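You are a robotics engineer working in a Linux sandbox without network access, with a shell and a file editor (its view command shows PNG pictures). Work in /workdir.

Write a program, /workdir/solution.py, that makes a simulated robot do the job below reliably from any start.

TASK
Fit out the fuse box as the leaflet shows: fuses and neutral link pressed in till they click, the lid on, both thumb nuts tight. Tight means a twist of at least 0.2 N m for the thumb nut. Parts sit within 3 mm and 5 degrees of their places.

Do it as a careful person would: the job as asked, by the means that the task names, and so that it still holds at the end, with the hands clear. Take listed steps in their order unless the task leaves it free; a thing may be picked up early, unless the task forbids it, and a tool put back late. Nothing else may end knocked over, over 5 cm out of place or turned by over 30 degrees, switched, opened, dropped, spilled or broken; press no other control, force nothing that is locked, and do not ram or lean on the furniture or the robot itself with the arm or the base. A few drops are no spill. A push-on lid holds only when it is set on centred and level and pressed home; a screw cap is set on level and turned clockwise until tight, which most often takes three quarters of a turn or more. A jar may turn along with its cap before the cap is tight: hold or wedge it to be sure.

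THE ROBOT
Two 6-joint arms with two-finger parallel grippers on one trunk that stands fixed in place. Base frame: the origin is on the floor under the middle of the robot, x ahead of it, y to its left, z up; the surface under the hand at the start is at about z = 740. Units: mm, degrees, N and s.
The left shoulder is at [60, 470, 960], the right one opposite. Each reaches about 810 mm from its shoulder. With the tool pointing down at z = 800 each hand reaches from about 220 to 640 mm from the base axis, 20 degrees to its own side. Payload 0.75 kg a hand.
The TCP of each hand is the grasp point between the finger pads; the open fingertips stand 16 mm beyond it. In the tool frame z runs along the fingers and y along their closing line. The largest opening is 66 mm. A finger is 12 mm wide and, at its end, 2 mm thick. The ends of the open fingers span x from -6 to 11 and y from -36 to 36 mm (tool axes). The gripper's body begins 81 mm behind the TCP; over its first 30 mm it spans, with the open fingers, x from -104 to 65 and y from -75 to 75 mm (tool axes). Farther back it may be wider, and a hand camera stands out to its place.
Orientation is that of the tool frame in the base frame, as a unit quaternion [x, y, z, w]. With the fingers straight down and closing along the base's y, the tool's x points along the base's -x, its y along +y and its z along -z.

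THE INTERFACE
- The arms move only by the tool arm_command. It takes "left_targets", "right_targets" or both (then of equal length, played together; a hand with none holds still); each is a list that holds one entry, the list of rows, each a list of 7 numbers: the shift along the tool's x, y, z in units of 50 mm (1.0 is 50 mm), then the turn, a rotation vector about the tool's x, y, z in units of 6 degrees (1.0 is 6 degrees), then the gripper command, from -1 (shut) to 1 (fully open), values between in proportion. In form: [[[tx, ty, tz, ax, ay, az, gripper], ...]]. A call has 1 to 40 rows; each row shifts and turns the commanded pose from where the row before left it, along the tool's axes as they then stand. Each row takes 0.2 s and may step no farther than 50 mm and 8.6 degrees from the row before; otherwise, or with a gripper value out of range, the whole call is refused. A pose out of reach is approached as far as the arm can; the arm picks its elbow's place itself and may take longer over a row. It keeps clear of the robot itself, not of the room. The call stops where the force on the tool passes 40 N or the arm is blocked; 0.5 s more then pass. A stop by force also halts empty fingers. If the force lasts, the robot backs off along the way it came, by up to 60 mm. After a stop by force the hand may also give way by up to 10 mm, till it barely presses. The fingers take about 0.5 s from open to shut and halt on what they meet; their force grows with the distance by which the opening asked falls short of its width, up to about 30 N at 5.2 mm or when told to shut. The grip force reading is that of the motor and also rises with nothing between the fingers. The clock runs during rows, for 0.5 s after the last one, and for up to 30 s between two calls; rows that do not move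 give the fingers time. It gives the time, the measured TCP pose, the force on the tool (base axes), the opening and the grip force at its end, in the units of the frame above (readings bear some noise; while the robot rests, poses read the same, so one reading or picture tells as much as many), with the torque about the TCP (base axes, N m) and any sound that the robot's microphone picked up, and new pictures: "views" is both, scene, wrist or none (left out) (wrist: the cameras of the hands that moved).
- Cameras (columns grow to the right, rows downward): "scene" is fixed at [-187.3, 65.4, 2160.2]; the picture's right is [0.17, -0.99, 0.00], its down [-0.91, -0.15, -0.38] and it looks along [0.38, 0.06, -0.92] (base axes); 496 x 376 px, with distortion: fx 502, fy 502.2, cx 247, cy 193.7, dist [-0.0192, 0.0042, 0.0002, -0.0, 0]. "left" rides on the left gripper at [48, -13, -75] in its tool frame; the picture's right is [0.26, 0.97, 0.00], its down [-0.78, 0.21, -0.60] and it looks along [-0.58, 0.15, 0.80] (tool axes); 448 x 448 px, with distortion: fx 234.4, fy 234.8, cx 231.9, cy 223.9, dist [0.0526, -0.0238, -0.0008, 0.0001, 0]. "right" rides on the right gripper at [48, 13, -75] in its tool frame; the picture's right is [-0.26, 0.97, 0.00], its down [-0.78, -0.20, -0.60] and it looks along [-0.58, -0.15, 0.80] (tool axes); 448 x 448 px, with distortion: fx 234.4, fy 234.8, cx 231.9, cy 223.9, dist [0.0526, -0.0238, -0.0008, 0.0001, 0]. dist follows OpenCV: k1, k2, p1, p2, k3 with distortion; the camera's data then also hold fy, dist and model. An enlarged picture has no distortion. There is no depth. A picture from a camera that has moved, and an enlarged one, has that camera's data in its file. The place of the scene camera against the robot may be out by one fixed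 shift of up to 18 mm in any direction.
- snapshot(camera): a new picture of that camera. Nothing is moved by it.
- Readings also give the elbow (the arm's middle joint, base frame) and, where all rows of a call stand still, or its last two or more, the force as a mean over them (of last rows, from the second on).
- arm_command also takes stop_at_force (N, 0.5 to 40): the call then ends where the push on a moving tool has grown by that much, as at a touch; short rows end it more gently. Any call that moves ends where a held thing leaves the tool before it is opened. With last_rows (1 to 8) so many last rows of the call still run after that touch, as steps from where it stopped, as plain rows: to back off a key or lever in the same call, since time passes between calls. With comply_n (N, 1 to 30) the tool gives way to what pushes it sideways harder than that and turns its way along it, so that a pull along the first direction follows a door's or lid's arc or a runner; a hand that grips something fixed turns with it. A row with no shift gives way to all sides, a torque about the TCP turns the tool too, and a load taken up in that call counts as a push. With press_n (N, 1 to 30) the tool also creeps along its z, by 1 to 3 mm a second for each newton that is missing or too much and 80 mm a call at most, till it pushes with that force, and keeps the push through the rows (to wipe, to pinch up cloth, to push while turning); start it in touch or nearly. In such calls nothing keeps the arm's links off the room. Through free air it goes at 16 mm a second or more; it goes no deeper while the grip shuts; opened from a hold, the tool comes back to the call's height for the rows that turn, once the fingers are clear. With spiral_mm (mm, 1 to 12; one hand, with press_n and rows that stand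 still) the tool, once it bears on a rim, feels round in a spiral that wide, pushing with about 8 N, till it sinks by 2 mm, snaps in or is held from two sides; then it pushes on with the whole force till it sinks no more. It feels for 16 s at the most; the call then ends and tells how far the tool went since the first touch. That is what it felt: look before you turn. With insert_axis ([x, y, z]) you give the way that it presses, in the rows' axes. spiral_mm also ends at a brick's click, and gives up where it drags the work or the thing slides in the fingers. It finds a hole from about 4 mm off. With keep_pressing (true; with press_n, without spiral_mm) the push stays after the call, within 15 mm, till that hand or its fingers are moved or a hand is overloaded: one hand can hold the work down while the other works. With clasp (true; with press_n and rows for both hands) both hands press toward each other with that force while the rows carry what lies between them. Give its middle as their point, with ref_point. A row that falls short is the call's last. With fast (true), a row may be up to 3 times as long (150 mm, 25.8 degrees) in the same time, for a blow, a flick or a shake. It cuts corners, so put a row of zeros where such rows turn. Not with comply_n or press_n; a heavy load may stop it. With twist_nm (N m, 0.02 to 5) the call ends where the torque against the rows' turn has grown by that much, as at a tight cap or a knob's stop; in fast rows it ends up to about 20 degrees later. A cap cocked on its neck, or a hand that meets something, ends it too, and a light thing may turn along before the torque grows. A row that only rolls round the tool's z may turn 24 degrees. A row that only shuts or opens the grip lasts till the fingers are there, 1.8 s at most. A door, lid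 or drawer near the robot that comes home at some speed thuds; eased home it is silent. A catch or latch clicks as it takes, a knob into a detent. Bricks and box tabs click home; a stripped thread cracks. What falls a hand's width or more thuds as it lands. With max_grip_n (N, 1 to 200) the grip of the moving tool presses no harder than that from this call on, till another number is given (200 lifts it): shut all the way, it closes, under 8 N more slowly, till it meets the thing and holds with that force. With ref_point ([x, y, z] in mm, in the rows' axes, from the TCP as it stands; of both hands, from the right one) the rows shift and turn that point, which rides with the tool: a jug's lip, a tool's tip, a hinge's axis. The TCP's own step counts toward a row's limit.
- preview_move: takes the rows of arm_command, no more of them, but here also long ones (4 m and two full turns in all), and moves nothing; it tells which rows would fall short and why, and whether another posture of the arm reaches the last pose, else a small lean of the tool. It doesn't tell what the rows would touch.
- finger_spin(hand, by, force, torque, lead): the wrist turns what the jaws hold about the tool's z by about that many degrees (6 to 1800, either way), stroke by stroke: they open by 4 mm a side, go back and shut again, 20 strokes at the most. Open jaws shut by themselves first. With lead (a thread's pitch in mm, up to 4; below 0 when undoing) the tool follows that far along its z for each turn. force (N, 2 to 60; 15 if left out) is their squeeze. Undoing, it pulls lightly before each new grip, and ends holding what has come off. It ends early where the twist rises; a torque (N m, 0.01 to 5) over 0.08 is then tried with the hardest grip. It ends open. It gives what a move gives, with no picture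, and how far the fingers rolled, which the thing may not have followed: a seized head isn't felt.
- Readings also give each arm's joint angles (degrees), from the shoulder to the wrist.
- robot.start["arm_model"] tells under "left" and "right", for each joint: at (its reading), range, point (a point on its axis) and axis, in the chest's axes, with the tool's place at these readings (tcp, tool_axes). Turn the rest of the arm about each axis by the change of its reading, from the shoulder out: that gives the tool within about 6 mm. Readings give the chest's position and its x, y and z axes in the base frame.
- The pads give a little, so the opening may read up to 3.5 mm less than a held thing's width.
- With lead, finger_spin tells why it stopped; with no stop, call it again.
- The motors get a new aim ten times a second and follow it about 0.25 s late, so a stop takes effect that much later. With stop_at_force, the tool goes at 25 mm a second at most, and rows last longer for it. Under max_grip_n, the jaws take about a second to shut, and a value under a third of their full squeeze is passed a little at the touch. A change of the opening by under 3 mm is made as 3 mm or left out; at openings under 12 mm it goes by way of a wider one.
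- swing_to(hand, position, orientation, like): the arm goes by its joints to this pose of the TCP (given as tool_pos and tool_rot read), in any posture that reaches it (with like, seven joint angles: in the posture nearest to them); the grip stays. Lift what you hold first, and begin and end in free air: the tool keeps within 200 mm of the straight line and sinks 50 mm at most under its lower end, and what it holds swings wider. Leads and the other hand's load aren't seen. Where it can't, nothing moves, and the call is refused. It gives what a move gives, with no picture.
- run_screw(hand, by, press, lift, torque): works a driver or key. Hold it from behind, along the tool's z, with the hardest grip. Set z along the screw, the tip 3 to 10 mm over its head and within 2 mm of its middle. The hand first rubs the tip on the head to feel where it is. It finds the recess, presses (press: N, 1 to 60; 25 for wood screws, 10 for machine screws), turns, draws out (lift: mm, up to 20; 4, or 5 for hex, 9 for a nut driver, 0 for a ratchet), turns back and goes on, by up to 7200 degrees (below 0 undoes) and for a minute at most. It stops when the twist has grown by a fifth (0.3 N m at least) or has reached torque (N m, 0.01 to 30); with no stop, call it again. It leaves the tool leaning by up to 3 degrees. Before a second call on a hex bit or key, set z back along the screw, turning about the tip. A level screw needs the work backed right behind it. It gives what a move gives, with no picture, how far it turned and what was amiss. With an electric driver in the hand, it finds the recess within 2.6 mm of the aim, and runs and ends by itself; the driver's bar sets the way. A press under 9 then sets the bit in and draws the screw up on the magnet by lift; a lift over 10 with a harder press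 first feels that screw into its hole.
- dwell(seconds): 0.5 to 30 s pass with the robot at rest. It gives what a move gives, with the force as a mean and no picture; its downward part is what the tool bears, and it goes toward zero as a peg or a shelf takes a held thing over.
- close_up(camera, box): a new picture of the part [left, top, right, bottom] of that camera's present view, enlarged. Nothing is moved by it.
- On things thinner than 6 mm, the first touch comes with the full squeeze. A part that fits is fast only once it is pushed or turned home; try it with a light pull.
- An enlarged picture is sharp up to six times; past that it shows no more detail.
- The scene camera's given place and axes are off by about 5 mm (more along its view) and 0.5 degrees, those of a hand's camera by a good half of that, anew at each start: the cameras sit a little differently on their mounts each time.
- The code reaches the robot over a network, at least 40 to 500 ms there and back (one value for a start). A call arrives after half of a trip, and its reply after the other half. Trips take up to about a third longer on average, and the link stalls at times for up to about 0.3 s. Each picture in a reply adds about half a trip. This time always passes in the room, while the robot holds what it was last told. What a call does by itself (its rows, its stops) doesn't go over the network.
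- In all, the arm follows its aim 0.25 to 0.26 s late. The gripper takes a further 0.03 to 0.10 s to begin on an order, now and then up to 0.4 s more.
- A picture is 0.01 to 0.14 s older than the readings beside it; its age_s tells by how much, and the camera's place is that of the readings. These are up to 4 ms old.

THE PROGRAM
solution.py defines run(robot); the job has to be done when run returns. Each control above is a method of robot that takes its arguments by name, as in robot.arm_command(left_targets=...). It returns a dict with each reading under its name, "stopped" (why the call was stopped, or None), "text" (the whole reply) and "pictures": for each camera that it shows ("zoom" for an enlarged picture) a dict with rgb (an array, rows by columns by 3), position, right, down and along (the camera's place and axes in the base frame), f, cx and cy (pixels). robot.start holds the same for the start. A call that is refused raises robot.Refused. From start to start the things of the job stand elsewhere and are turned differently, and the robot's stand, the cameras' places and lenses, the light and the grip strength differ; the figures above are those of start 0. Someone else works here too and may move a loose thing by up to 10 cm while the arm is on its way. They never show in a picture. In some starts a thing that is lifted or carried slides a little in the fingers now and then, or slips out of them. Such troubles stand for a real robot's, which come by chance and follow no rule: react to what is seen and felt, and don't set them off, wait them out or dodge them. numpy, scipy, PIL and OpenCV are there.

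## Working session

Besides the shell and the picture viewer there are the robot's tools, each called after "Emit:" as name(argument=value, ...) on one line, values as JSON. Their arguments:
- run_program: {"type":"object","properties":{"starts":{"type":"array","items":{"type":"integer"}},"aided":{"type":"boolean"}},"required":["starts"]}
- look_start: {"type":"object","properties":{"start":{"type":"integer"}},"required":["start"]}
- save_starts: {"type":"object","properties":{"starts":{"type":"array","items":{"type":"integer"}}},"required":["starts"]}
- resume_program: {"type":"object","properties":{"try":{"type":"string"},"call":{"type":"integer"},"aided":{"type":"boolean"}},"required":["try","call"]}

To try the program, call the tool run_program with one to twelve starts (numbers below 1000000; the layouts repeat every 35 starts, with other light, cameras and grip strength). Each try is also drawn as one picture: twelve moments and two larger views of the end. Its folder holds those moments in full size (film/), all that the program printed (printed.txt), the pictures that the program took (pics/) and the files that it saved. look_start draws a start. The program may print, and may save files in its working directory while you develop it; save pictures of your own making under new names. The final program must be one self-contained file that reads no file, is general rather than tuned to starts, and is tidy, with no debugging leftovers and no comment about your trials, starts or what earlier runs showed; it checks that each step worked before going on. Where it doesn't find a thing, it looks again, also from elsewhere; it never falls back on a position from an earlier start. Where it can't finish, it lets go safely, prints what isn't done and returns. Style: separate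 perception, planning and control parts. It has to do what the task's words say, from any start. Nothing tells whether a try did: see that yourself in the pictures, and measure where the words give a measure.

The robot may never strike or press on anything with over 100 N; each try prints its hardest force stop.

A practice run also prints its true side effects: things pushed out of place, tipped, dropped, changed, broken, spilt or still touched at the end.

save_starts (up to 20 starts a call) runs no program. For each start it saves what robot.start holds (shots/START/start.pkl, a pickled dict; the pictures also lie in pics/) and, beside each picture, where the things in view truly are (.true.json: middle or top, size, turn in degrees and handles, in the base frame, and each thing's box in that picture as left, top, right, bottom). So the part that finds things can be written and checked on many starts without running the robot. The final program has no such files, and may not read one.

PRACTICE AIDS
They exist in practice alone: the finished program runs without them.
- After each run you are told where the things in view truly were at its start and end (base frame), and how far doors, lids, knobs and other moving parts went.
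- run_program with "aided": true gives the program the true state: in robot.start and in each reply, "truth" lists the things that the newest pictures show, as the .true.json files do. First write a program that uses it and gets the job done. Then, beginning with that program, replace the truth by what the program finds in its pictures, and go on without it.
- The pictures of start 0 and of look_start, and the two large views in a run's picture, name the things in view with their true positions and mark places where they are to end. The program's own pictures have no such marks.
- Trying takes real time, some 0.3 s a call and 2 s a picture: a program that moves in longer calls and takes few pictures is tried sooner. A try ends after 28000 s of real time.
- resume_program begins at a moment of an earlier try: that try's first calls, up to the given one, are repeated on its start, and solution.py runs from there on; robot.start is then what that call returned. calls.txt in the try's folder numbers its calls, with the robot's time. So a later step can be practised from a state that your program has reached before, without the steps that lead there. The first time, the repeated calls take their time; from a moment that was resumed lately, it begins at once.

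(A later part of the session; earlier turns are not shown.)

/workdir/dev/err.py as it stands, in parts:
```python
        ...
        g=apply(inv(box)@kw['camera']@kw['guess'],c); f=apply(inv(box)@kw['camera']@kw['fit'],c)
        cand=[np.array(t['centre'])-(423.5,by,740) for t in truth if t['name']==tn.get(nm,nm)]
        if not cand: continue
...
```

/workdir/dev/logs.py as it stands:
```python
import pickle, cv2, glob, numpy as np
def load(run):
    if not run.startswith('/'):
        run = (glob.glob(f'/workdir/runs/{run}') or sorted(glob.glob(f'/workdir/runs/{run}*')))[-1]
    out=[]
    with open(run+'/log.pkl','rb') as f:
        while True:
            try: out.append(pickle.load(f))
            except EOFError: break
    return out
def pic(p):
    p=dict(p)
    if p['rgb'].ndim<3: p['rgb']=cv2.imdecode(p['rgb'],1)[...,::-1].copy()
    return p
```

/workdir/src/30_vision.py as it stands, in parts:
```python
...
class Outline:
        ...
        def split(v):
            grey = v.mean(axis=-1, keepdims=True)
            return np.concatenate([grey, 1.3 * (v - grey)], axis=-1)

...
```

```bash
cd /workdir; grep -H "heard" runs/013_*/dev.txt | cut -c1-200; echo; grep -A60 "FIT.*far right" runs/013_start0/dev.txt | cut -c1-170 | head -90
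```

```text
runs/013_start1/dev.txt:  80   275s     l rows  8 at [431.4 165.9 794.6] miss [ 1.1  0.5  0.4 -0.2 -0.6 -0.1] F [ 6.4 -5.  25.9] gap 27.4 push [ -0.  -0. -26.] ['heard: snap']
runs/013_start1/dev.txt: 138   432s     l rows  8 at [431.3 117.9 794.3] miss [ 0.7  0.4  0.6 -0.1 -0.2 -0.2] F [ 2.8 -2.7 23.9] gap 27.4 push [ -0.  -0. -26.] ['heard: snap']
runs/013_start1/dev.txt: 201   626s     l rows  8 at [416.   69.6 792.9] miss [ 2.  -0.3  0.4 -0.4 -0.3  0.2] F [ 1.   0.  25.1] gap 27.4 push [ -0.  -0. -26.] ['heard: snap']

  58   245s FIT left far right grommet lean 0 q [ 30.7  45.8  73.   -2.5  59.6 -59.7] offsets [-0.9 -0.4  0.4  2.5  1.6 -0.8]
  59   253s     l rows 16 at [511.1 213.  827.6] miss [ 0.4  2.2 -1.5  0.1  0.2  0.1] F [-2.4  1.7 -2.6] gap 16.1  
  60   255s       see  fuse box#2         sup 0.72 n 900 d [1.3 0.1 0.3 0.1 0.1 0. ]
  60   255s       see  narrow grommet#14  sup 0.84 n 400 d [ 0.  -0.6 -1.5  0.4  0.3  0.2]
  61   260s     l rows  3 at [510.  209.6 813.5] miss [-0.1 -1.5 -1.3  0.1  0.  -0.2] F [ 6.1 -3.7 -0.9] gap 16.1  
  62   261s       see  fuse box#2         sup 0.71 n 767 d [ 0.1 -0.1 -0.   0.   0.1 -0. ]
  62   262s       see  narrow grommet#14  sup 0.83 n 400 d [ 0.  -0.4 -0.8  0.1  0.1  0. ]
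  63   265s     l rows  1 at [508.6 212.2 813.8] miss [-1.5  1.  -0.3  0.1  0.2  0.1] F [-3.5  1.9 -2.1] gap 16.1  
  64   268s     l rows  1 at [509.8 211.6 815. ] miss [-0.3  0.4  0.9  0.1 -0.1  0.1] F [-5.2  1.7 -1.3] gap 16.1  
  64   268s   enter left
  65   275s     l rows 18 at [513.1 210.5 809.8] miss [ 3.  -0.7  8.3 -0.5 -0.6  0.2] F [-2.4  1.4  5.6] gap 16.1 push [0. 0. 0.] 
  66   278s     l rows  2 at [511.1 211.2 814. ] miss [ 1.   0.   1.2 -0.1 -0.2  0.2] F [ 7.9 -4.6 -0.7] gap 16.1 push [0. 0. 0.] 
  67   286s     l rows 18 at [511.4 211.6 809.6] miss [ 1.3  0.5  8.3 -0.3 -0.3 -0.1] F [-3.9  2.2  9.3] gap 16.1 push [0. 0. 0.] 
  68   289s     l rows  2 at [510.6 211.  813.5] miss [ 0.5 -0.2  0.9 -0.1 -0.1 -0. ] F [-2.5  1.6 -0.4] gap 16.1 push [0. 0. 0.] 
  69   297s     l rows 18 at [512.8 208.9 809.6] miss [ 2.7 -2.3  8.6 -0.3 -0.8  0. ] F [ 0.7 -0.6  6.1] gap 16.1 push [0. 0. 0.] 
  70   301s     l rows  2 at [508.6 212.  810.8] miss [-1.5  0.8 -1.8  0.1  0.  -0.2] F [ 1.3 -0.6 -0.8] gap 16.1 push [0. 0. 0.] 
  71   310s     l rows 18 at [514.1 215.  808.8] miss [ 4.   3.9  7.7 -0.3 -0.4  0.7] F [-0.1  0.8  7.8] gap 16.1 push [0. 0. 0.] 
  72   313s     l rows  2 at [511.5 212.  812. ] miss [ 1.3  0.8  0.2 -0.2 -0.1  0.1] F [ 1.8 -1.6 -2.6] gap 16.1 push [0. 0. 0.] 
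  73   322s     l rows 18 at [514.9 214.4 808.3] miss [ 4.8  3.3  8.2 -0.2 -0.5  0.2] F [-0.8  1.5  7.2] gap 16.3 push [0. 0. 0.] 
  74   325s     l rows  2 at [510.2 213.4 808.8] miss [ 0.1  2.2 -2.6  0.2  0.4 -0. ] F [ 3.2 -1.2 -2.3] gap 16.1 push [0. 0. 0.] 
  74   325s TROUBLE the narrow grommet didn't enter
  74   325s   recover
  74   325s   withdraw left
  75   328s     l rows  3 at [511.8 212.8 827.8] miss [ 1.6 -0.6 -1.  -0.2 -0.1 -0.3] F [ 8.1 -5.9 -1.7] gap 16.1  
  76   330s FIT left far right grommet lean 0 q [ 30.8  46.1  72.3  -2.5  60.1 -59.4] offsets [-0.9 -0.4  0.3  2.5  1.6 -0.7]
  77   333s     l rows  4 at [510.1 211.7 829.7] miss [ 0.   0.5 -0.3 -0.1 -0.1  0.1] F [ 0.4 -0.4 -2.1] gap 16.1  
  78   334s       see  fuse box#2         sup 0.71 n 900 d [-0.1  0.   0.2  0.1  0.   0. ]
  78   335s       see  narrow grommet#14  sup 0.77 n 400 d [-0.2  1.3  0.3  1.1 -0.3  0.7]
  79   338s     l rows  3 at [510.2 209.8 814.8] miss [-0.  -1.1 -0.4 -0.1  0.1 -0.1] F [ 7.1 -4.4 -2.5] gap 16.1  
  80   340s       see  fuse box#2         sup 0.70 n 775 d [-0.1  0.3 -0.2  0.   0.1  0. ]
  80   340s       see  narrow grommet#14  sup 0.76 n 398 d [-0.1  0.7  0.3  0.8 -0.2  0.5]
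  81   344s     l rows  1 at [509.9 210.7 813.7] miss [-0.3 -0.1 -0.4  0.   0.2 -0.1] F [ 3.7 -2.2 -2.7] gap 16.1  
  81   344s   enter left
  82   352s     l rows 18 at [510.8 211.7 808.6] miss [ 0.5  0.9  7.  -0.1 -0.2 -0.3] F [-6.   4.8  4.5] gap 16.1 push [0. 0. 0.] 
  83   354s     l rows  2 at [511.7 210.5 813. ] miss [ 1.5 -0.3  1.4  0.  -0.1  0.1] F [ 7.  -5.3 -0.4] gap 16.1 push [0. 0. 0.] 
  84   361s     l rows 18 at [513.3 213.2 809.3] miss [ 3.1  2.4  9.3 -0.2 -0.7  0.2] F [-3.8  2.3  5.6] gap 16.3 push [0. 0. 0.] 
  85   364s     l rows  2 at [513.  212.8 812.7] miss [ 2.8  2.   0.4 -0.2 -0.1  0.2] F [ 8.8 -5.3 -1.4] gap 16.3 push [0. 0. 0.] 
  86   372s     l rows 18 at [511.  210.4 808.6] miss [ 0.8 -0.4  7.9 -0.2 -0.5 -0.4] F [ 3.1 -2.5  6.3] gap 16.1 push [0. 0. 0.] 
  87   375s     l rows  2 at [509.8 211.7 814.2] miss [-0.4  0.9  2.6  0.  -0.1 -0.1] F [-4.4  2.3 -1.3] gap 16.1 push [0. 0. 0.] 
  88   384s     l rows 18 at [514.1 215.8 808.3] miss [ 4.   5.   8.3 -0.1 -0.5  0.6] F [-0.1  0.5  5.7] gap 16.1 push [0. 0. 0.] 
  89   387s     l rows  2 at [511.1 211.5 812.8] miss [0.9 0.7 1.5 0.3 0.1 0.1] F [-5.3  2.  -0.8] gap 16.1 push [0. 0. 0.] 
  90   396s     l rows 18 at [511.1 210.1 808.1] miss [ 0.9 -0.7  8.3 -0.2 -0.2 -0.7] F [-6.7  3.9  6. ] gap 16.1 push [0. 0. 0.] 
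  91   399s     l rows  2 at [511.9 211.8 811.3] miss [ 1.7  1.   0.2  0.  -0.1 -0.3] F [ 6.6 -4.3 -1.7] gap 16.1 push [0. 0. 0.] 
  91   399s TROUBLE the narrow grommet didn't enter
  91   399s   recover
  91   399s   withdraw left
  92   402s     l rows  3 at [512.1 211.8 831.6] miss [ 0.1 -0.   0.3 -0.   0.  -0.1] F [ 0.7 -0.7 -1.4] gap 16.1  
  93   404s FIT left far right grommet lean 0 q [ 30.8  46.2  72.3  -2.5  60.1 -59.4] offsets [-0.9 -0.4  0.3  2.5  1.6 -0.7]
  94   407s     l rows  4 at [509.7 212.3 830.8] miss [-0.6  1.5  0.6  0.1  0.1  0.1] F [-5.4  3.2 -0.9] gap 16.1  
  95   409s       see  fuse box#2         sup 0.71 n 900 d [ 0.3 -0.1  0.1  0.1  0.   0. ]
  95   409s       see  narrow grommet#14  sup 0.79 n 398 d [-0.   0.5  0.4  1.9  0.4 -0.1]
  96   413s     l rows  4 at [511.  211.7 816.4] miss [ 0.8  0.3  1.4 -0.  -0.3  0. ] F [ 2.3 -1.1 -1.7] gap 16.1  
  97   414s       see  fuse box#2         sup 0.73 n 757 d [ 0.  -0.   0.1 -0.   0.1  0. ]
  97   414s       see  narrow grommet#14  sup 0.81 n 398 d [-0.   0.4  0.3  1.7  0.4 -0.3]
  98   417s     l rows  1 at [510.1 213.  814. ] miss [-0.   1.2 -0.1  0.2 -0.1 -0. ] F [-3.2  1.5 -1.7] gap 16.1  
  99   420s     l rows  1 at [509.7 212.6 814.2] miss [-0.4  0.8  0.1  0.1  0.2  0.1] F [-4.2  2.5 -1.4] gap 16.1  
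  99   420s   enter left
 100   428s     l rows 18 at [510.  211.7 803.2] miss [-0.1 -0.1  1.6 -0.2  0.   0.1] F [ 0.6  0.1 -0.3] gap 16.1 push [0. 0. 0.] 
 101   433s     l rows  9 at [509.1 212.4 782.2] miss [-1.1  0.7 -0.9 -0.   0.3  0. ] F [ 2.6 -0.8 25.8] gap 16.1 push [ -0.  -0. -26.] 
 102   437s     l rows  3 at [509.2 212.1 783.9] miss [ 0.1 -0.3  1.7  0.1  0.1 -0. ] F [-7.3  4.   0.5] gap 16.1 push [0. 0. 0.] 
 103   439s       see  fuse box#2         sup 0.74 n 551 d [ 0.1 -0.2 -0.2 -0.   0.1 -0. ]
 103   439s       see  narrow grommet#14  sup 0.80 n 349 d [ 0.2  0.1  0.5  0.5 -0.4  0. ]
 103   439s   release left
 104   442s   withdraw left
 105   444s     l rows  3 at [509.9 212.4 803.1] miss [-0.2  0.1 -1.4  0.1  0.2 -0.3] F [-4.8  2.6 -2. ] gap 25.3  
 106   445s       see  fuse box#2         sup 0.75 n 661 d [ 0.2  0.2  0.  -0.  -0.  -0. ]
 106   446s       see  narrow grommet#14  sup 0.76 n 402 d [ 0.3  0.4  0.3 -1.   0.2 -0.3]
 107   448s TAKE left wide grommet#12 [243.3 218.9 752.7] width 17.9 lean 0 q [ 54.9  18.9 128.3  -2.5  31.4 -29.8]
 107   448s   park right
 109   454s     l rows 11 at [246.3 213.4 855.7] miss [ 1.6 -2.   2.  -0.5 -0.4 -0.1] F [ 3.  -4.5  0.2] gap 32.2  
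 110   455s       see  fuse box#2         sup 0.69 n 900 d [ 0.8 -0.3 -0.1  0.  -0.1  0. ]
 110   456s       see  wide grommet#12    sup 0.71 n 548 d [ 0.3  0.1 -0.7 -0.1 -0.1  0.3]
 111   459s     l rows  6 at [244.9 215.1 791.4] miss [ 1.  -0.3  1.1 -0.2 -0.2  0.1] F [ 0.2 -0.6  0.3] gap 32.2  
 112   461s       see  fuse box#2         sup 0.66 n 274 d [ 0.3 -0.   0.   0.2 -0.1 -0. ]
 112   461s       see  wide grommet#12    sup 0.75 n 542 d [ 0.2 -0.1 -0.6  0.  -0.   0.2]
 113   463s     l rows  1 at [243.9 215.4 790.7] miss [ 0.2  0.   0.2 -0.1 -0.1  0.2] F [ 0.2 -0.8 -0.9] gap 32.2  
 114   465s     l rows  4 at [243.4 215.4 773.2] miss [-0.4  0.1 -0.8  0.2  0.1  0.1] F [ 1.1 -0.6 -1.9] gap 32.2  
 115   468s    shut 16.1
 115   468s   withdraw left
 116   471s     l rows  3 at [242.7 215.6 791.9] miss [-0.7  0.3 -1.4  0.   0.2 -0.1] F [ 0.   0.8 -3.4] gap 16.1  
 116   471s FIT left near grommet lean 0 q [ 41.3  21.2 120.8  -2.7  36.6 -48.8] offsets [-0.8 -0.5  0.4  2.5  1.6 -0.7]
 117   475s     l rows  6 at [323.8 243.8 828.4] miss [-0.7 -1.  -0.8 -0.1 -0.   0.3] F [-2.5  1.2 -1.3] gap 16.1  
 118   477s       see  fuse box#2         sup 0.69 n 851 d [ 0.4 -0.1  0.1  0.1 -0.2  0.1]
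 118   477s       see  wide grommet#12    sup 0.82 n 529 d [-0.1  0.1 -0.6  0.1  0.5  0. ]
 119   482s     l rows  3 at [325.5 243.7 816.1] miss [ 1.5 -0.9  1.3 -0.2  0.1 -0.2] F [ 2.  -2.6 -1. ] gap 16.1  
 120   484s       see  fuse box#2         sup 0.68 n 815 d [ 0.2 -0.   0.1  0.1 -0.1  0. ]
 120   484s       see  wide grommet#12    sup 0.78 n 529 d [-0.  -0.  -0.2  0.1  0.1 -0. ]
 121   488s     l rows  1 at [324.2 244.8 815.1] miss [ 0.3  0.1  1.3 -0.1  0.1 -0.2] F [-1.7  2.4 -1.1] gap 16.1  
 121   488s   enter left
 122   497s     l rows 18 at [323.8 244.3 802.4] miss [-0.2 -0.4  1.  -0.1  0.  -0.1] F [ 1.3 -2.2  0.6] gap 16.1 push [0. 0. 0.] 
```

```bash
cd /workdir; grep -A70 "FIT.*partition 3" runs/013_start2/dev.txt | cut -c1-170 | head -75; grep -A16 "FIT.*partition [12]" runs/013_start2/dev.txt | cut -c1-170
```

```text
 113   465s FIT left partition 3 lean 20 q [  48.8   29.   101.2  -24.6   42.2 -113.8] offsets [-0.  -0.2  0.1  0.6 -3.3 -0.3]
 115   484s     l rows 44 at [409.1 151.4 854.1] miss [ 0.1  2.8  0.2 -0.1 -0.   0.1] F [-3.3  4.3 -1.8] gap 2.0  
 116   485s       see  fuse box#2         sup 0.68 n 662 d [ 0.2 -0.5 -0.2  0.1  0.  -0. ]
 116   485s       see  partition#17       sup 0.56 n 211 d [ 1.  -0.1  0.4 -0.2 -0.4 -0.2]
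 116   486s       see+ partition#17       sup 0.58 n 211 d [ 2.1 -0.1  0.5 -0.3 -2.  -0.1]
 117   492s     l rows  4 at [408.9 148.5 839.9] miss [ 0.3  0.3  1.3 -0.   0.1 -0.4] F [ 0.3 -0.5 -1.3] gap 2.0  
 118   493s       see  fuse box#2         sup 0.69 n 592 d [ 0.1 -0.1  0.2  0.   0.   0. ]
 118   493s       see  partition#17       sup 0.50 n 212 d [ 0.5 -0.1  0.2 -0.1 -0.6 -0. ]
 118   494s       see+ partition#17       sup 0.53 n 212 d [ 1.7 -0.1  0.2 -0.2 -2.4  0.1]
 119   498s     l rows  1 at [409.2 150.2 835.6] miss [ 0.5  2.1 -2.   0.2  0.1  0.2] F [-1.   2.2 -1.5] gap 2.0  
 120   500s     l rows  1 at [407.7 147.3 838.1] miss [-0.9 -0.8  0.4 -0.   0.1 -0.1] F [-2.8  2.7 -2.4] gap 2.0  
 120   500s   enter left
 121   510s     l rows 18 at [412.  148.5 830.6] miss [ 3.4  0.3  5.4 -0.  -0.7 -0.8] F [-0.6  2.   5.3] gap 2.0 push [0. 0. 0.] 
 122   514s     l rows  2 at [409.1 148.5 834.3] miss [ 0.5  0.4  0.6 -0.1 -0.1 -0.1] F [-2.2  1.9 -0.7] gap 2.0 push [0. 0. 0.] 
 123   523s     l rows 18 at [410.7 148.3 827.7] miss [ 2.2  0.1  5.5  0.1 -0.6 -0.8] F [-0.9 -1.1  5.1] gap 2.0 push [0. 0. 0.] 
 124   527s TROUBLE stopped in row 9 (left hand): the force on the tool passed its limit at 40 N (the readings are from after the stop); the commanded pose is now the mea
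 124   527s   recover
 124   527s   withdraw left
 126   534s     l rows  6 at [405.3 147.8 860.9] miss [-0.2  0.2 -0.5 -0.  -0.2 -0.2] F [-0.6  0.9 -1.9] gap 2.0  
 127   537s FIT left partition 3 lean 20 q [  48.9   29.1  101.   -24.6   42.2 -113.8] offsets [-0.  -0.2  0.1  0.6 -3.3 -0.3]
 128   541s     l rows  4 at [408.8 148.4 852.2] miss [ 0.2  0.2 -1.4  0.   0.1  0.4] F [-1.8  1.9 -2.7] gap 2.0  
 129   542s       see  fuse box#2         sup 0.69 n 636 d [ 0.1  0.1 -0.1  0.   0.1  0. ]
 129   542s       see  partition#17       sup 0.26 n 213 d [ 0.2 -0.4  0.2 -0.2  0.2 -0.1]
 129   542s       see+ partition#17       sup 0.36 n 197 d [ 1.8 -0.3  0.8  0.6 -8.  -0.8]
 130   547s     l rows  3 at [410.  148.  840.7] miss [ 1.4 -0.1  2.  -0.  -0.2 -0.1] F [-1.9  2.8 -1.8] gap 2.0  
 131   548s       see  fuse box#2         sup 0.70 n 606 d [ 0.1 -0.1  0.3 -0.   0.  -0. ]
 131   548s       see  partition#17       sup 0.26 n 211 d [ 0.2 -0.3  0.2 -0.2  0.2 -0.1]
 131   549s       see+ partition#17       sup 0.33 n 175 d [ -3.1  -0.4  -0.4   0.3 -12.   -0.4]
 132   551s     l rows  1 at [409.  145.5 841. ] miss [ 0.4 -2.6  3.3 -0.2 -0.4 -0.3] F [ 1.1 -2.6  0.5] gap 2.0  
 133   554s     l rows  1 at [409.1 148.9 836.1] miss [ 0.4  0.8 -1.5 -0.1  0.1  0. ] F [ 1.1 -0.6 -1.5] gap 2.0  
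 133   554s   enter left
 134   562s     l rows 18 at [407.7 148.4 824.1] miss [-0.9  0.3 -1.   0.2  0.1 -0.4] F [ 0.6  0.  -2.1] gap 2.0 push [0. 0. 0.] 
 135   568s TROUBLE stopped in row 10 (left hand): the force on the tool passed its limit at 40 N (the readings are from after the stop); the commanded pose is now the me
 135   568s   recover
 135   568s   withdraw left
 137   575s     l rows  6 at [405.8 148.8 855.4] miss [-1.7  0.4 -0.7 -0.1  0.1  0.1] F [-1.1  0.9 -1.2] gap 2.0  
 138   577s FIT left partition 3 lean 20 q [  48.9   29.1  101.   -24.6   42.3 -113.9] offsets [-0.  -0.2  0.1  0.6 -3.3 -0.3]
 139   581s     l rows  4 at [408.5 148.6 853.9] miss [-0.1  0.5  0.3  0.2  0.   0. ] F [-1.9  1.3 -1.1] gap 2.0  
 140   582s       see  fuse box#2         sup 0.68 n 643 d [-0.1 -0.  -0.1 -0.   0.1 -0. ]
 140   583s       see  partition#17       sup 0.26 n 206 d [ 0.2 -0.5  0.3  0.3  0.3 -0.3]
 140   583s       see+ partition#17       sup 0.36 n 198 d [ 1.4 -0.3  0.8  0.7 -7.8 -1.1]
 141   588s     l rows  4 at [409.4 147.9 838.4] miss [ 0.8 -0.2 -0.2  0.   0.   0.3] F [ 2.3 -1.5 -1.2] gap 2.0  
 142   589s       see  fuse box#2         sup 0.69 n 583 d [ 0.2  0.2 -0.1 -0.   0.   0. ]
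 142   590s       see  partition#17       sup 0.25 n 209 d [ 0.1 -0.6  0.3  0.   0.6 -0.1]
 142   590s       see+ partition#17       sup 0.34 n 189 d [-0.7 -0.4  0.2  0.6 -7.5 -1.3]
 143   594s     l rows  1 at [408.8 147.4 837.9] miss [ 0.1 -0.7  0.2  0.   0.  -0.4] F [ 1.6 -3.8 -1.3] gap 2.0  
 143   594s   enter left
 144   603s     l rows 18 at [407.3 146.5 825.1] miss [-1.4 -1.6 -0.1 -0.   0.1 -0.2] F [-1.   2.7 -0.7] gap 2.0 push [0. 0. 0.] 
 145   608s TROUBLE stopped in row 10 (left hand): the force on the tool passed its limit at 40 N (the readings are from after the stop); the commanded pose is now the me
 145   608s   recover
 145   608s   withdraw left
 147   613s     l rows  6 at [406.2 148.9 860.3] miss [-0.6  0.6 -0.4 -0.2 -0.1  0. ] F [ 1.8  0.2 -1.5] gap 2.0  
 148   615s FIT left partition 3 lean 20 q [  48.8   29.1  101.   -24.6   42.2 -113.9] offsets [-0.  -0.2  0.1  0.6 -3.3 -0.3]
 149   618s     l rows  4 at [408.3 147.1 853.3] miss [-0.4 -1.  -0.4 -0.1  0.1 -0.2] F [-1.   1.  -1.4] gap 2.0  
 150   619s       see  fuse box#2         sup 0.68 n 645 d [-0.   0.  -0.1  0.1  0.   0. ]
 150   620s       see  partition#17       sup 0.28 n 207 d [ 0.3 -0.5  0.4  0.4  0.4 -0.1]
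 150   620s       see+ partition#17       sup 0.35 n 206 d [ 3.  -0.4  1.6  1.4 -4.  -0.7]
 151   625s     l rows  3 at [409.8 149.9 838.2] miss [ 1.1  1.8 -0.4  0.3 -0.1  0.1] F [ 2.3 -4.1 -1.9] gap 2.0  
 152   626s       see  fuse box#2         sup 0.69 n 589 d [-0.1 -0.1  0.1  0.  -0.1  0. ]
 152   626s       see  partition#17       sup 0.26 n 207 d [ 0.2 -0.2  0.2  0.5  0.6  0.4]
 152   626s       see+ partition#17       sup 0.30 n 183 d [-1.5 -0.4 -0.   0.7 -8.  -1.1]
 152   626s   enter left
 153   636s     l rows 18 at [408.9 147.3 827.5] miss [ 0.3 -0.8  2.3 -0.2 -0.4  0.1] F [ 0.9 -2.   1.9] gap 2.0 push [0. 0. 0.] 
 154   641s     l rows  8 at [407.2 147.9 816.2] miss [-1.4 -0.2  5.6  0.  -0.3 -0.7] F [-5.4  4.4 30.5] gap 2.0 push [ -0.  -0. -26.] 
 155   645s     l rows  3 at [406.7 147.6 815.8] miss [-0.5 -0.3 -0.4  0.   0.2 -0.1] F [ 0.6 -1.3 -2.8] gap 2.0 push [0. 0. 0.] 
 156   646s       see  fuse box#2         sup 0.68 n 603 d [ 0.1 -0.   0.2  0.  -0.   0. ]
 156   646s       see  partition#17       sup 0.23 n 189 d [-0.3 -0.7  0.3  0.5 -0.6 -0.7]
 156   647s       see+ partition#17       sup 0.30 n 169 d [ -1.9  -0.3  -0.1   0.6 -13.6  -0.9]
 156   647s TROUBLE the partition didn't go home
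  40   169s FIT left partition 1 lean 40 q [ 43.9  21.3 127.3 -90.1  29.3 -54. ] offsets [ 0.2 -0.1 -0.1  0.6 -3.1 -0.2]
  41   175s     l rows 11 at [421.5 241.7 852.3] miss [ 1.4 -1.2  2.8 -0.5 -0.2 -0.3] F [-0.1 -2.  -0.5] gap 2.0  
  42   177s       see  fuse box#2         sup 0.73 n 579 d [ 1.6 -1.4  0.2 -0.  -0.1  0.1]
  42   177s       see  partition#15       sup 0.58 n 171 d [ 0.4 -0.1  0.2 -0.1  0.6 -0.2]
  42   177s       see+ partition#15       sup 0.58 n 171 d [ 0.7 -0.1 -0.1 -0.1  0.7 -0.3]
  43   182s     l rows  4 at [417.8 242.7 834. ] miss [-0.6 -0.6  0.   0.   0.1 -0.1] F [ 0.1  0.  -0.3] gap 2.0  
  44   184s       see  fuse box#2         sup 0.73 n 586 d [-0.2 -0.4  0.   0.   0.1  0. ]
  44   184s       see  partition#15       sup 0.55 n 171 d [ 0.2 -0.1  0.  -0.  -0.2  0. ]
  44   184s       see+ partition#15       sup 0.55 n 170 d [ 0.6 -0.1 -0.2 -0.  -0.6  0. ]
  45   188s     l rows  1 at [417.4 243.5 832.7] miss [-0.7  0.3 -0.2  0.1  0.   0. ] F [ 0.7  0.2 -0.2] gap 2.0  
  45   188s   enter left
  46   197s     l rows 18 at [418.1 244.8 819.3] miss [-0.   1.5 -1.   0.3  0.  -0.1] F [-0.6 -1.1 -2.3] gap 2.0 push [0. 0. 0.] 
  47   203s     l rows  8 at [418.8 244.9 806.7] miss [ 0.6  1.7  0.7  0.2  0.2 -0.1] F [ 0.7  1.7 26.7] gap 2.0 push [ -0.  -0. -26.] 
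  48   206s     l rows  3 at [418.4 244.7 806.4] miss [-0.4 -0.2 -0.3  0.2  0.  -0.3] F [-0.4  1.1  0. ] gap 2.0 push [0. 0. 0.] 
  49   207s       see  fuse box#2         sup 0.73 n 567 d [-0.1 -0.3  0.1  0.   0.1  0. ]
  49   207s       see  partition#15       sup 0.65 n 129 d [-0.1  0.  -0.2  0.  -0.1  0. ]
  49   207s   release left
--
  77   317s FIT left partition 2 lean 20 q [  42.7   25.6  107.4  -24.4   37.7 -119.2] offsets [-0.  -0.2  0.1  0.6 -3.3 -0.2]
  79   339s     l rows 44 at [421.6 197.4 854.8] miss [-1.5  0.8  1.  -0.3  0.2 -0.2] F [-1.8  1.6 -1. ] gap 2.0  
  80   341s       see  fuse box#2         sup 0.70 n 697 d [ 0.2 -0.4 -0.   0.1  0.   0. ]
  80   341s       see  partition#16       sup 0.66 n 171 d [ 0.7 -0.3  0.1 -0.1 -0.5 -0.1]
  81   346s     l rows  4 at [422.5 197.2 839.2] miss [-0.5  0.7  0.9 -0.2 -0.1  0.1] F [-2.9  3.3 -1.3] gap 2.0  
  82   347s       see  fuse box#2         sup 0.73 n 655 d [-0.  -0.  -0.   0.1  0.   0. ]
  82   348s       see  partition#16       sup 0.62 n 172 d [ 0.3 -0.2 -0.  -0.1 -0.3  0.1]
  83   351s     l rows  1 at [423.9 196.8 838. ] miss [ 0.9  0.4  0.7 -0.1 -0.1  0.2] F [-1.   1.6 -1.5] gap 2.0  
  83   351s   enter left
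  84   358s     l rows 18 at [423.9 196.8 825.9] miss [ 0.9  0.4  1.   0.2 -0.1 -0.3] F [-1.2  1.5 -0.5] gap 2.0 push [0. 0. 0.] 
  85   364s     l rows  8 at [423.1 198.4 809.9] miss [ 0.2  2.  -0.4  0.2 -0.2 -0.1] F [ 1.7 -1.2 25.4] gap 2.0 push [ -0.  -0. -26.] 
  86   368s     l rows  3 at [423.  198.1 809.7] miss [-0.1 -0.3 -0.2 -0.  -0.1 -0. ] F [ 2.8 -1.5 -2.9] gap 2.0 push [0. 0. 0.] 
  87   369s       see  fuse box#2         sup 0.72 n 599 d [ 0.3 -0.1 -0.2  0.  -0.  -0. ]
  87   369s       see  partition#16       sup 0.76 n 116 d [-0.1 -0.  -0.1 -0.1  0.1 -0.2]
  87   369s   release left
  88   372s   withdraw left
  89   375s     l rows  4 at [422.8 197.1 840.7] miss [-0.4  0.1  0.7 -0.  -0.2 -0.1] F [ 0.2 -1.2 -0.6] gap 13.7  
```

```bash
cd /workdir/dev; python3 - <<'E'
from logs import *
L=load('013_start8')
for n,name,kw,r in L:
    if n in(92,93,94,95,98,128,130,131,132,135) and 'text' in r:
        print(n,name,{k:v for k,v in kw.items() if 'targets' not in k},[t for t in r.get('truth',[]) if 'nut' in t['name'] and t['centre'][2]>800])
        if 'left_tool_pos' in r: print('   ',r['left_tool_pos'],r['left_joint angles'],r['left_torque'],r['left_force'],r['left_finger_gap'],[l for l in r['text'].split('\n') if 'allow' in l])
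print(L[0][3]['arm_model']['left']['range'])
E
python3 err.py 013_start0 grommet#14 | cut -c1-170; python3 err.py 013_start2 partition | cut -c1-170 | tail -22; ls ../runs/013_start8/ck*
```

```text
92 snapshot {'camera': 'left'} [{'name': 'thumb nut', 'centre': [503.0, 239.0, 852.0], 'size': [27.0, 27.0, 20.0], 'yaw': 98.0, 'tilt': 2, 'foot_top_z': [842.0, 863.0]}]
93 arm_command {} [{'name': 'thumb nut', 'centre': [503.0, 240.0, 846.0], 'size': [27.0, 27.0, 20.0], 'yaw': 99.0, 'tilt': 0, 'foot_top_z': [836.0, 856.0]}]
    [503.0, 240.2, 854.4] [27.5, 34.8, 0.0, 78.4, -0.1, 65.9, 29.8] [-0.33, -0.07, -0.01] [-2.8, 1.6, 0.7] 25.5 ["left joints allow a turn about the tool's z of: [200.0, -140.0]"]
94 finger_spin {'hand': 'left', 'by': 720, 'force': 20, 'torque': 0.3, 'lead': 1.0} [{'name': 'thumb nut', 'centre': [503.0, 240.0, 845.0], 'size': [27.0, 27.0, 20.0], 'yaw': -84.0, 'tilt': 0, 'foot_top_z': [835.0, 855.0]}]
    [500.6, 240.8, 853.7] [27.7, 34.6, 0.0, 78.9, -0.5, 65.9, -173.0] [-0.09, 0.34, 0.08] [3.4, -1.6, 1.6] 25.2 []
95 swing_to {'hand': 'left', 'position': [504.3156439401868, 239.05391055635437, 866.740651676555], 'orientation': [0.9831180480783455, -0.18195563350147717, 0.01916842875321246, 0.0019032390373440017], 'like': [27.7, 34.6, 0.0, 78.9, -0.5, 65.9, -173.0]} [{'name': 'thumb nut', 'centre': [503.0, 240.0, 845.0], 'size': [27.0, 27.0, 20.0], 'yaw': -84.0, 'tilt': 0, 'foot_top_z': [835.0, 855.0]}]
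    [500.5, 240.9, 853.8] [27.7, 34.6, 0.0, 78.9, -0.5, 65.9, -173.0] [-0.27, -0.04, 0.02] [-2.1, 0.4, -3.4] 24.8 []
98 snapshot {'camera': 'left'} [{'name': 'thumb nut', 'centre': [503.0, 240.0, 845.0], 'size': [27.0, 27.0, 20.0], 'yaw': -84.0, 'tilt': 0, 'foot_top_z': [835.0, 855.0]}]
128 snapshot {'camera': 'left'} [{'name': 'thumb nut', 'centre': [503.0, 240.0, 845.0], 'size': [27.0, 27.0, 20.0], 'yaw': -84.0, 'tilt': 0, 'foot_top_z': [835.0, 855.0]}, {'name': 'thumb nut', 'centre': [342.0, 59.0, 852.0], 'size': [27.0, 27.0, 20.0], 'yaw': -81.0, 'tilt': 2, 'foot_top_z': [841.0, 862.0]}]
130 arm_command {} [{'name': 'thumb nut', 'centre': [503.0, 240.0, 845.0], 'size': [27.0, 27.0, 20.0], 'yaw': -84.0, 'tilt': 0, 'foot_top_z': [835.0, 855.0]}, {'name': 'thumb nut', 'centre': [343.0, 60.0, 846.0], 'size': [27.0, 27.0, 20.0], 'yaw': -82.0, 'tilt': 0, 'foot_top_z': [836.0, 856.0]}]
    [342.2, 60.5, 857.6] [55.6, 35.3, 0.0, 76.8, -0.3, 68.7, 88.2] [0.15, 0.11, -0.04] [-2.6, 3.8, 8.0] 24.0 ["left joints allow a turn about the tool's z of: [260.0, -80.0]"]
131 finger_spin {'hand': 'left', 'by': 720, 'force': 20, 'torque': 0.3, 'lead': 1.0} [{'name': 'thumb nut', 'centre': [503.0, 240.0, 845.0], 'size': [27.0, 27.0, 20.0], 'yaw': -84.0, 'tilt': 0, 'foot_top_z': [835.0, 855.0]}, {'name': 'thumb nut', 'centre': [343.0, 60.0, 845.0], 'size': [27.0, 27.0, 20.0], 'yaw': 51.0, 'tilt': 0, 'foot_top_z': [835.0, 855.0]}]
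    [339.3, 60.8, 848.3] [55.5, 36.8, 0.0, 76.1, 0.5, 69.4, -4.6] [0.09, 0.21, -0.17] [-1.7, 1.3, 2.0] 26.5 []
132 swing_to {'hand': 'left', 'position': [341.95325164567754, 57.047826132838566, 860.5034537984295], 'orientation': [0.49857152039181984, 0.8668218874686288, -0.0015713682653823793, -0.00661704324358733], 'like': [55.5, 36.8, 0.0, 76.1, 0.5, 69.4, -4.6]} [{'name': 'thumb nut', 'centre': [503.0, 240.0, 845.0], 'size': [27.0, 27.0, 20.0], 'yaw': -84.0, 'tilt': 0, 'foot_top_z': [835.0, 855.0]}, {'name': 'thumb nut', 'centre': [343.0, 60.0, 845.0], 'size': [27.0, 27.0, 20.0], 'yaw': 51.0, 'tilt': 0, 'foot_top_z': [835.0, 855.0]}]
    [339.4, 61.2, 848.3] [55.5, 36.8, 0.0, 76.1, 0.5, 69.5, -5.5] [-0.09, 0.36, -0.28] [3.5, -3.1, 0.7] 26.2 []
135 snapshot {'camera': 'left'} [{'name': 'thumb nut', 'centre': [503.0, 240.0, 845.0], 'size': [27.0, 27.0, 20.0], 'yaw': -84.0, 'tilt': 0, 'foot_top_z': [835.0, 855.0]}, {'name': 'thumb nut', 'centre': [343.0, 60.0, 845.0], 'size': [27.0, 27.0, 20.0], 'yaw': 51.0, 'tilt': 0, 'foot_top_z': [835.0, 855.0]}]
[[-175.0, 175.0], [-104.0, 70.0], [0.0, 0.0], [2.0, 178.0], [-175.0, 175.0], [-105.0, 126.0], [-175.0, 175.0]]
53 l narrow grommet#14  0.70 truth [-183.5 -136.    13. ] guess err [ 0.5  0.1 -0.5] fit err [ 1.2 -0.4 -1. ] ray [ 0.1 -0.2 -1. ] 195
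55 l narrow grommet#14  0.71 truth [-183.5 -136.    13. ] guess err [ 0.8 -0.  -0.5] fit err [ 1.4 -0.4 -1.4] ray [ 0.2 -0.3 -0.9] 134
60 l narrow grommet#14  0.84 truth [ 93.5 -33.   66. ] guess err [0.2 0.4 1.1] fit err [ 0.2 -0.3 -0.4] ray [ 0.1 -0.4 -0.9] 119
62 l narrow grommet#14  0.83 truth [ 93.5 -36.   52. ] guess err [0.3 0.2 0.4] fit err [ 0.3 -0.2 -0.3] ray [ 0.1 -0.4 -0.9] 119
78 l narrow grommet#14  0.77 truth [ 92.5 -33.   69. ] guess err [ 0.2 -0.6 -0.3] fit err [-0.   0.4 -0. ] ray [ 0.1 -0.4 -0.9] 117
80 l narrow grommet#14  0.76 truth [ 93.5 -35.   54. ] guess err [ 0.1 -0.5 -0.7] fit err [ 0.   0.  -0.3] ray [ 0.1 -0.4 -0.9] 117
95 l narrow grommet#14  0.79 truth [ 93.5 -33.   71. ] guess err [-0.  -0.1 -1.5] fit err [ 0.  -0.1 -1. ] ray [ 0.1 -0.4 -0.9] 117
97 l narrow grommet#14  0.81 truth [ 94.5 -34.   56. ] guess err [ 0.3 -0.1 -0.8] fit err [ 0.3 -0.  -0.6] ray [ 0.1 -0.4 -0.9] 117
103 l narrow grommet#14  0.80 truth [ 92.5 -34.   24. ] guess err [ 0.4 -0.2 -1.5] fit err [ 0.5 -0.2 -0.9] ray [ 0.1 -0.4 -0.9] 117
106 l narrow grommet#14  0.76 truth [ 92.5 -34.   23. ] guess err [ 0.4 -0.3 -0.3] fit err [ 0.7  0.3 -0. ] ray [ 0.1 -0.4 -0.9] 135
57 r partition#16       0.61 truth [  89.5 -237.    39. ] guess err [ 0.7  0.2 -0.2] fit err [1.  0.6 0.4] ray [ 0.8 -0.1 -0.6] 210
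57 r partition#17       0.70 truth [  89.5 -279.    39. ] guess err [ 0.7 -0.  -0.2] fit err [ 1.6 -0.3 -0.5] ray [ 0.7 -0.3 -0.6] 219
59 r partition#16       0.56 truth [  89.5 -237.    39. ] guess err [ 0.7  0.2 -0.2] fit err [ 0.6  0.6 -0.1] ray [ 0.8 -0.1 -0.6] 154
59 r partition#16       0.56 truth [  89.5 -237.    39. ] guess err [ 0.7  0.2 -0.2] fit err [ 1.2  0.6 -0.1] ray [ 0.8 -0.1 -0.6] 155
59 r partition#17       0.73 truth [  89.5 -279.    39. ] guess err [ 0.8 -0.1 -0.2] fit err [ 0.9 -0.3 -0. ] ray [ 0.7 -0.3 -0.6] 164
65 r partition#16       0.69 truth [-166.5 -237.   182. ] guess err [ 0.2  0.7 -1. ] fit err [ 0.5  0.4 -0.6] ray [ 0.4  0.5 -0.8] 143
68 l partition#16       0.68 truth [-166.5 -237.   183. ] guess err [ 0.4  0.4 -1.7] fit err [ 0.4  0.2 -0. ] ray [-0.3 -0.3 -0.9] 221
70 l partition#16       0.68 truth [-166.5 -237.   183. ] guess err [ 0.3  0.1 -1.1] fit err [0.7 0.2 0.1] ray [-0.2 -0.2 -0.9] 176
80 l partition#16       0.66 truth [-2.5 -1.  84. ] guess err [ 0.2  0.5 -1.2] fit err [ 0.7  0.3 -1.1] ray [-0.1 -0.1 -1. ] 152
82 l partition#16       0.62 truth [-1.5 -1.  69. ] guess err [ 0.9 -0.3 -1.4] fit err [ 1.  -0.4 -1.4] ray [-0.1 -0.1 -1. ] 152
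87 l partition#16       0.76 truth [-0.5  0.  39. ] guess err [ 0.7 -0.  -1.6] fit err [ 0.7  0.  -1.7] ray [-0.1 -0.1 -1. ] 152
90 l partition#16       0.74 truth [-0.5  0.  39. ] guess err [ 0.7  0.  -1.6] fit err [ 0.1  0.3 -0.9] ray [-0.1 -0.1 -1. ] 182
95 r partition#17       0.64 truth [  89.5 -279.    39. ] guess err [ 0.8 -0.1 -0.2] fit err [1.2 0.7 0.1] ray [ 0.8 -0.1 -0.6] 203
97 r partition#17       0.58 truth [  89.5 -279.    39. ] guess err [ 0.8 -0.1 -0.2] fit err [ 0.8 -0.1 -0.2] ray [ 0.7 -0.1 -0.7] 147
97 r partition#17       0.58 truth [  89.5 -279.    39. ] guess err [ 0.8 -0.1 -0.2] fit err [ 0.9 -0.1 -0.2] ray [ 0.7 -0.1 -0.7] 147
102 r partition#17       0.69 truth [-167.5 -239.   180. ] guess err [1. 2. 2.] fit err [0.6 0.8 1.3] ray [ 0.4  0.4 -0.8] 133
105 l partition#17       0.71 truth [-167.5 -240.   181. ] guess err [0.6 2.  0.6] fit err [0.6 1.9 0.7] ray [-0.3 -0.3 -0.9] 227
107 l partition#17       0.69 truth [-167.5 -240.   181. ] guess err [0.7 1.9 0.5] fit err [0.3 1.3 0.3] ray [-0.3 -0.3 -0.9] 178
116 l partition#17       0.56 truth [  0.5 -46.   82. ] guess err [-0.7 -0.2 -0.8] fit err [ 0.  -0.2 -0.4] ray [ 0.  -0.1 -1. ] 151
116 l partition#17       0.58 truth [  0.5 -46.   82. ] guess err [-0.7 -0.2 -0.8] fit err [ 0.3 -0.2 -0.4] ray [ 0.  -0.1 -1. ] 151
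118 l partition#17       0.50 truth [  0.5 -50.   67. ] guess err [-0.3  0.2  0.1] fit err [-0.1  0.2  0.3] ray [ 0.  -0.1 -1. ] 151
118 l partition#17       0.53 truth [  0.5 -50.   67. ] guess err [-0.3  0.2  0.1] fit err [0.1 0.3 0.3] ray [ 0.  -0.1 -1. ] 151
../runs/013_start8/ck_114_315.2.pkl
../runs/013_start8/ck_35_103.4.pkl
../runs/013_start8/ck_61_157.6.pkl
../runs/013_start8/ck_78_201.5.pkl
../runs/013_start8/ck_99_276.1.pkl
```

```bash
cd /workdir/dev; sed -i 's/(423.5,by,740)/(423.0,by,740)/' err.py; python3 err.py 013_start8 "nut" | cut -c1-170; python3 err.py 013_start8 "lid" | cut -c1-170; grep -A8 "put_down" ../runs/013_start1/dev.txt | grep -E "push|rows  [45] at" | cut -c1-150;  python3 - <<'E'
from logs import *
L=load('013_start8')
for n,name,kw,r in L:
    if n in(72,74,75,76,77) and 'text' in r:
        print(n,name,[(t['centre'],t['tilt']) for t in r.get('truth',[]) if 'nut' in t['name']],r['right_tool_pos'],r['right_joint angles'],r['right_force'])
E
```

```text
65 r thumb nut#7        0.75 truth [ 156. -429.   10.] guess err [ 0.1 -0.6 -0.3] fit err [-0.3  1.  -1.5] ray [ 0.1  0.4 -0.9] 179
67 r thumb nut#7        0.70 truth [ 156. -429.   10.] guess err [-0.  -0.4 -0.3] fit err [-0.   1.2 -1.2] ray [ 0.1  0.5 -0.8] 122
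73 r thumb nut#7        0.61 truth [-150.  -58.   38.] guess err [-0.9 -2.  -0.3] fit err [-0.5 -0.1 -1. ] ray [ 0.1  0.6 -0.8] 105
82 l thumb nut#7        0.82 truth [-149.  -56.   10.] guess err [-0.5 -1.1  0. ] fit err [-0.1 -0.1 -0.2] ray [ 0.3  0.1 -1. ] 186
84 l thumb nut#7        0.78 truth [-149.  -56.   10.] guess err [-0.2 -0.3  0. ] fit err [ 0.1 -0.3 -0.3] ray [ 0.4  0.1 -0.9] 133
90 l thumb nut#7        0.80 truth [ 79.  88. 128.] guess err [-0.2  1.  -1.8] fit err [-0.2  1.4 -2.4] ray [ 0.4  0.1 -0.9] 110
92 l thumb nut#7        0.81 truth [ 80.  89. 112.] guess err [ 0.4  1.  -1.7] fit err [ 0.4  1.  -1.8] ray [ 0.5  0.1 -0.9] 110
98 l thumb nut#7        0.84 truth [ 80.  90. 105.] guess err [-1.1  1.9 -1.1] fit err [-0.6 -0.3 -1.9] ray [-0.3  0.1 -0.9] 137
102 r thumb nut#8        0.77 truth [  25. -427.   10.] guess err [-0.7 -0.5 -0.6] fit err [-0.6 -0.8 -2.3] ray [-0.1  0.4 -0.9] 181
104 r thumb nut#8        0.74 truth [  25. -427.   10.] guess err [-0.7 -0.8 -0.5] fit err [-0.5  0.1 -1.4] ray [-0.2  0.5 -0.8] 123
109 r thumb nut#8        0.57 truth [-152.  -59.   38.] guess err [-0.8 -1.4 -0.5] fit err [-0.6 -0.2  0.1] ray [ 0.1  0.6 -0.8] 104
109 r thumb nut#8        0.58 truth [-152.  -59.   38.] guess err [-0.8 -1.4 -0.5] fit err [-0.6 -0.3  0.1] ray [ 0.1  0.6 -0.8] 104
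117 l thumb nut#8        0.81 truth [-149.  -57.   10.] guess err [0.1 2.5 0. ] fit err [-0.6 -0.2 -0.2] ray [ 0.3  0.1 -1. ] 186
119 l thumb nut#8        0.79 truth [-149.  -57.   10.] guess err [-0.5  0.2 -0. ] fit err [-0.5 -0.2 -0.3] ray [ 0.4  0.1 -0.9] 133
126 l thumb nut#8        0.83 truth [-80. -90. 127.] guess err [-0.8  0.4  0.4] fit err [-0.7  1.  -0.1] ray [ 0.3  0.3 -0.9] 111
128 l thumb nut#8        0.83 truth [-81. -91. 112.] guess err [-0.9  0.9 -0.5] fit err [-0.8  1.1 -0.8] ray [ 0.3  0.4 -0.9] 111
135 l thumb nut#8        0.81 truth [-80. -90. 105.] guess err [-3.4  1.7 -8.1] fit err [ 0.7  0.1 -0.4] ray [ 0.3 -0.3 -0.9] 127
31 l lid#5              0.68 truth [ 50. 298.  38.] guess err [ 1.  -0.4  0.1] fit err [1.1 0.1 1.2] ray [ 0.1  0.6 -0.8] 417
34 l lid#5              0.60 truth [ 50. 298.  38.] guess err [0.8 0.7 0. ] fit err [ 0.4  1.3 -0.6] ray [ 0.2  0.6 -0.7] 432
38 l lid#5              0.71 truth [ 50. 298.  38.] guess err [0.6 1.1 0. ] fit err [-0.3 -1.6 -0.2] ray [ 0.  -0.2 -1. ] 237
40 l lid#5              0.70 truth [ 50. 298.  38.] guess err [0.2 0.1 0.5] fit err [ 0.3 -0.6  0.7] ray [ 0.  -0.3 -1. ] 184
46 l lid#5              0.76 truth [ -3.  -3. 144.] guess err [ 0.5 -0.2  1.8] fit err [0.5 0.5 1.9] ray [ 0.1 -0.3 -1. ] 159
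49 l lid#5              0.74 truth [ 1.  0. 90.] guess err [ 0.  -0.3  1.9] fit err [ 0.  -0.2  2. ] ray [ 0.1 -0.3 -1. ] 159
57 l lid#5              0.74 truth [ 1. -1. 75.] guess err [ 0.1 -0.5  1.2] fit err [-0.1 -0.4  1.5] ray [ 0.1 -0.3 -1. ] 158
60 l lid#5              0.70 truth [ 1. -1. 74.] guess err [ 0.1 -0.5  2.3] fit err [ 0.6 -0.6  1.8] ray [ 0.1 -0.2 -1. ] 188
  46   173s     r rows  5 at [ 276.  -195.3  774.9] miss [ 0.8 -1.6 -0.5 -0.  -0.1 -0. ] F [-0.8 -2.5 -1.7] gap 39.4  
  47   175s     r rows  4 at [ 276.7 -194.4  768.3] miss [ 1.4 -0.6  2.5 -0.  -0.3 -0.4] F [-3.2 -3.7  1.1] gap 39.4 push [0. 0. 0.] 
  49   178s     r rows  4 at [ 277.6 -194.2  797.3] miss [ 0.7  0.1 -1.1  0.1 -0.3  0.2] F [ 2.6  2.5 -1.8] gap 53.4  
  61   215s     r rows  5 at [283.  -56.8 788.8] miss [ 0.4  0.8  0.4  0.1 -0.   0.4] F [ 0.2 -0.9 -2.5] gap 55.4  
  62   218s     r rows  4 at [282.9 -56.5 782. ] miss [0.3 1.1 3.2 0.2 0.2 0.1] F [-4.6 -3.8  0.3] gap 55.4 push [0. 0. 0.] 
  64   222s     r rows  5 at [284.3 -53.6 821. ] miss [ 0.7  2.5  3.4  0.8 -0.1  0.1] F [ 0.7 -0.3 -0.4] gap 66.0  
  98   326s     r rows  5 at [ 273.3 -193.4  776. ] miss [-0.3  0.4 -0.3  0.1 -0.3  0. ] F [ 2.8  2.6 -2. ] gap 39.4  
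  99   329s     r rows  4 at [ 273.5 -192.7  769.4] miss [-0.1  1.1  2.6  0.3 -0.1 -0.2] F [-0.2  1.1  5.4] gap 39.4 push [0. 0. 0.] 
 101   333s     r rows  4 at [ 271.8 -195.6  798.9] miss [-0.9 -2.6 -0.6 -0.2  0.1  0.2] F [ 0.9  0.2 -1.3] gap 53.4  
 113   364s     r rows  5 at [282.5 -55.6 789.4] miss [ 0.6  1.7 -0.5 -0.1 -0.1  0.2] F [ 3.2  2.3 -3. ] gap 55.4  
 114   367s     r rows  4 at [282.2 -55.4 783.8] miss [ 0.4  1.8  3.4  0.1  0.2 -0.4] F [2.1 2.4 0. ] gap 55.4 push [0. 0. 0.] 
 116   371s     r rows  5 at [281.  -54.  821.8] miss [-1.2  1.5  2.9  0.5 -0.1  0.4] F [ 2.1  1.1 -0.7] gap 66.0  
 157   480s     l rows  5 at [272.9 -46.7 777.6] miss [-0.7 -0.5 -0.4  0.2 -0.1  0.2] F [ 0.   3.2 -2.5] gap 39.4  
 158   482s     l rows  4 at [273.9 -47.7 772.1] miss [ 0.4 -1.4  3.6 -0.2 -0.1 -0.1] F [ 0.1 -0.2 -0.2] gap 39.4 push [0. 0. 0.] 
 160   486s     l rows  4 at [273.5 -47.  795.3] miss [-0.3  0.6 -1.9  0.  -0.  -0. ] F [  3.9 -11.4  -2.9] gap 53.4  
 174   535s     r rows  5 at [282.1 -57.7 787.8] miss [ 0.3 -0.4 -0.8 -0.1 -0.2 -0. ] F [-0.1  0.2 -1.9] gap 55.4  
 175   537s     r rows  4 at [283.3 -55.4 782.8] miss [ 1.3  2.   3.7  0.   0.4 -0.6] F [3.3 1.7 2.6] gap 55.4 push [0. 0. 0.] 
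 177   540s     r rows  5 at [283.  -56.9 818.2] miss [-0.9 -1.4  1.3 -0.1 -0.1  0. ] F [-0.8 -0.5 -0.9] gap 66.0  
 221   674s     r rows  5 at [ 278.6 -123.5  770.2] miss [-1.  -1.5 -0.4 -0.1  0.2 -0.2] F [-2.8 -4.1 -1.5] gap 47.2  
 222   677s     r rows  4 at [ 278.6 -120.7  763.6] miss [-1.1  1.3  2.5 -0.1 -0.3  0.2] F [2.2 5.5 5.6] gap 47.2 push [0. 0. 0.] 
 224   680s     r rows  4 at [ 278.3 -119.9  792.2] miss [-0.2 -0.2 -0.8  0.2 -0.2 -0.1] F [ 3.7  7.6 -2.2] gap 61.2  
72 arm_command [([273.0, 92.0, 778.0], 0), ([448.0, -277.0, 750.0], 0)] [267.0, 96.6, 793.4] [68.5, 51.7, 0.0, 60.5, 5.7, 52.4, -21.8] [-1.6, -3.8, -0.3]
74 arm_command [([272.0, 91.0, 755.0], 0), ([448.0, -277.0, 750.0], 0)] [265.9, 95.6, 770.5] [68.6, 53.3, 0.0, 62.2, 5.7, 48.7, -22.4] [2.8, 9.3, -1.8]
75 arm_command [([273.0, 92.0, 755.0], 1), ([448.0, -277.0, 750.0], 0)] [267.1, 97.2, 770.4] [68.6, 53.3, 0.0, 62.4, 5.4, 47.7, -21.2] [-4.5, -9.2, 3.9]
76 arm_command [([274.0, 94.0, 750.0], 0), ([448.0, -277.0, 750.0], 0)] [267.3, 98.1, 770.6] [68.6, 53.3, 0.0, 62.5, 5.5, 47.4, -21.1] [0.3, 3.9, 4.5]
77 arm_command [([274.0, 94.0, 750.0], 0), ([448.0, -277.0, 750.0], 0)] [267.7, 97.8, 789.6] [68.6, 51.4, 0.0, 62.3, 5.1, 49.5, -20.6] [3.5, 8.0, -2.3]
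```

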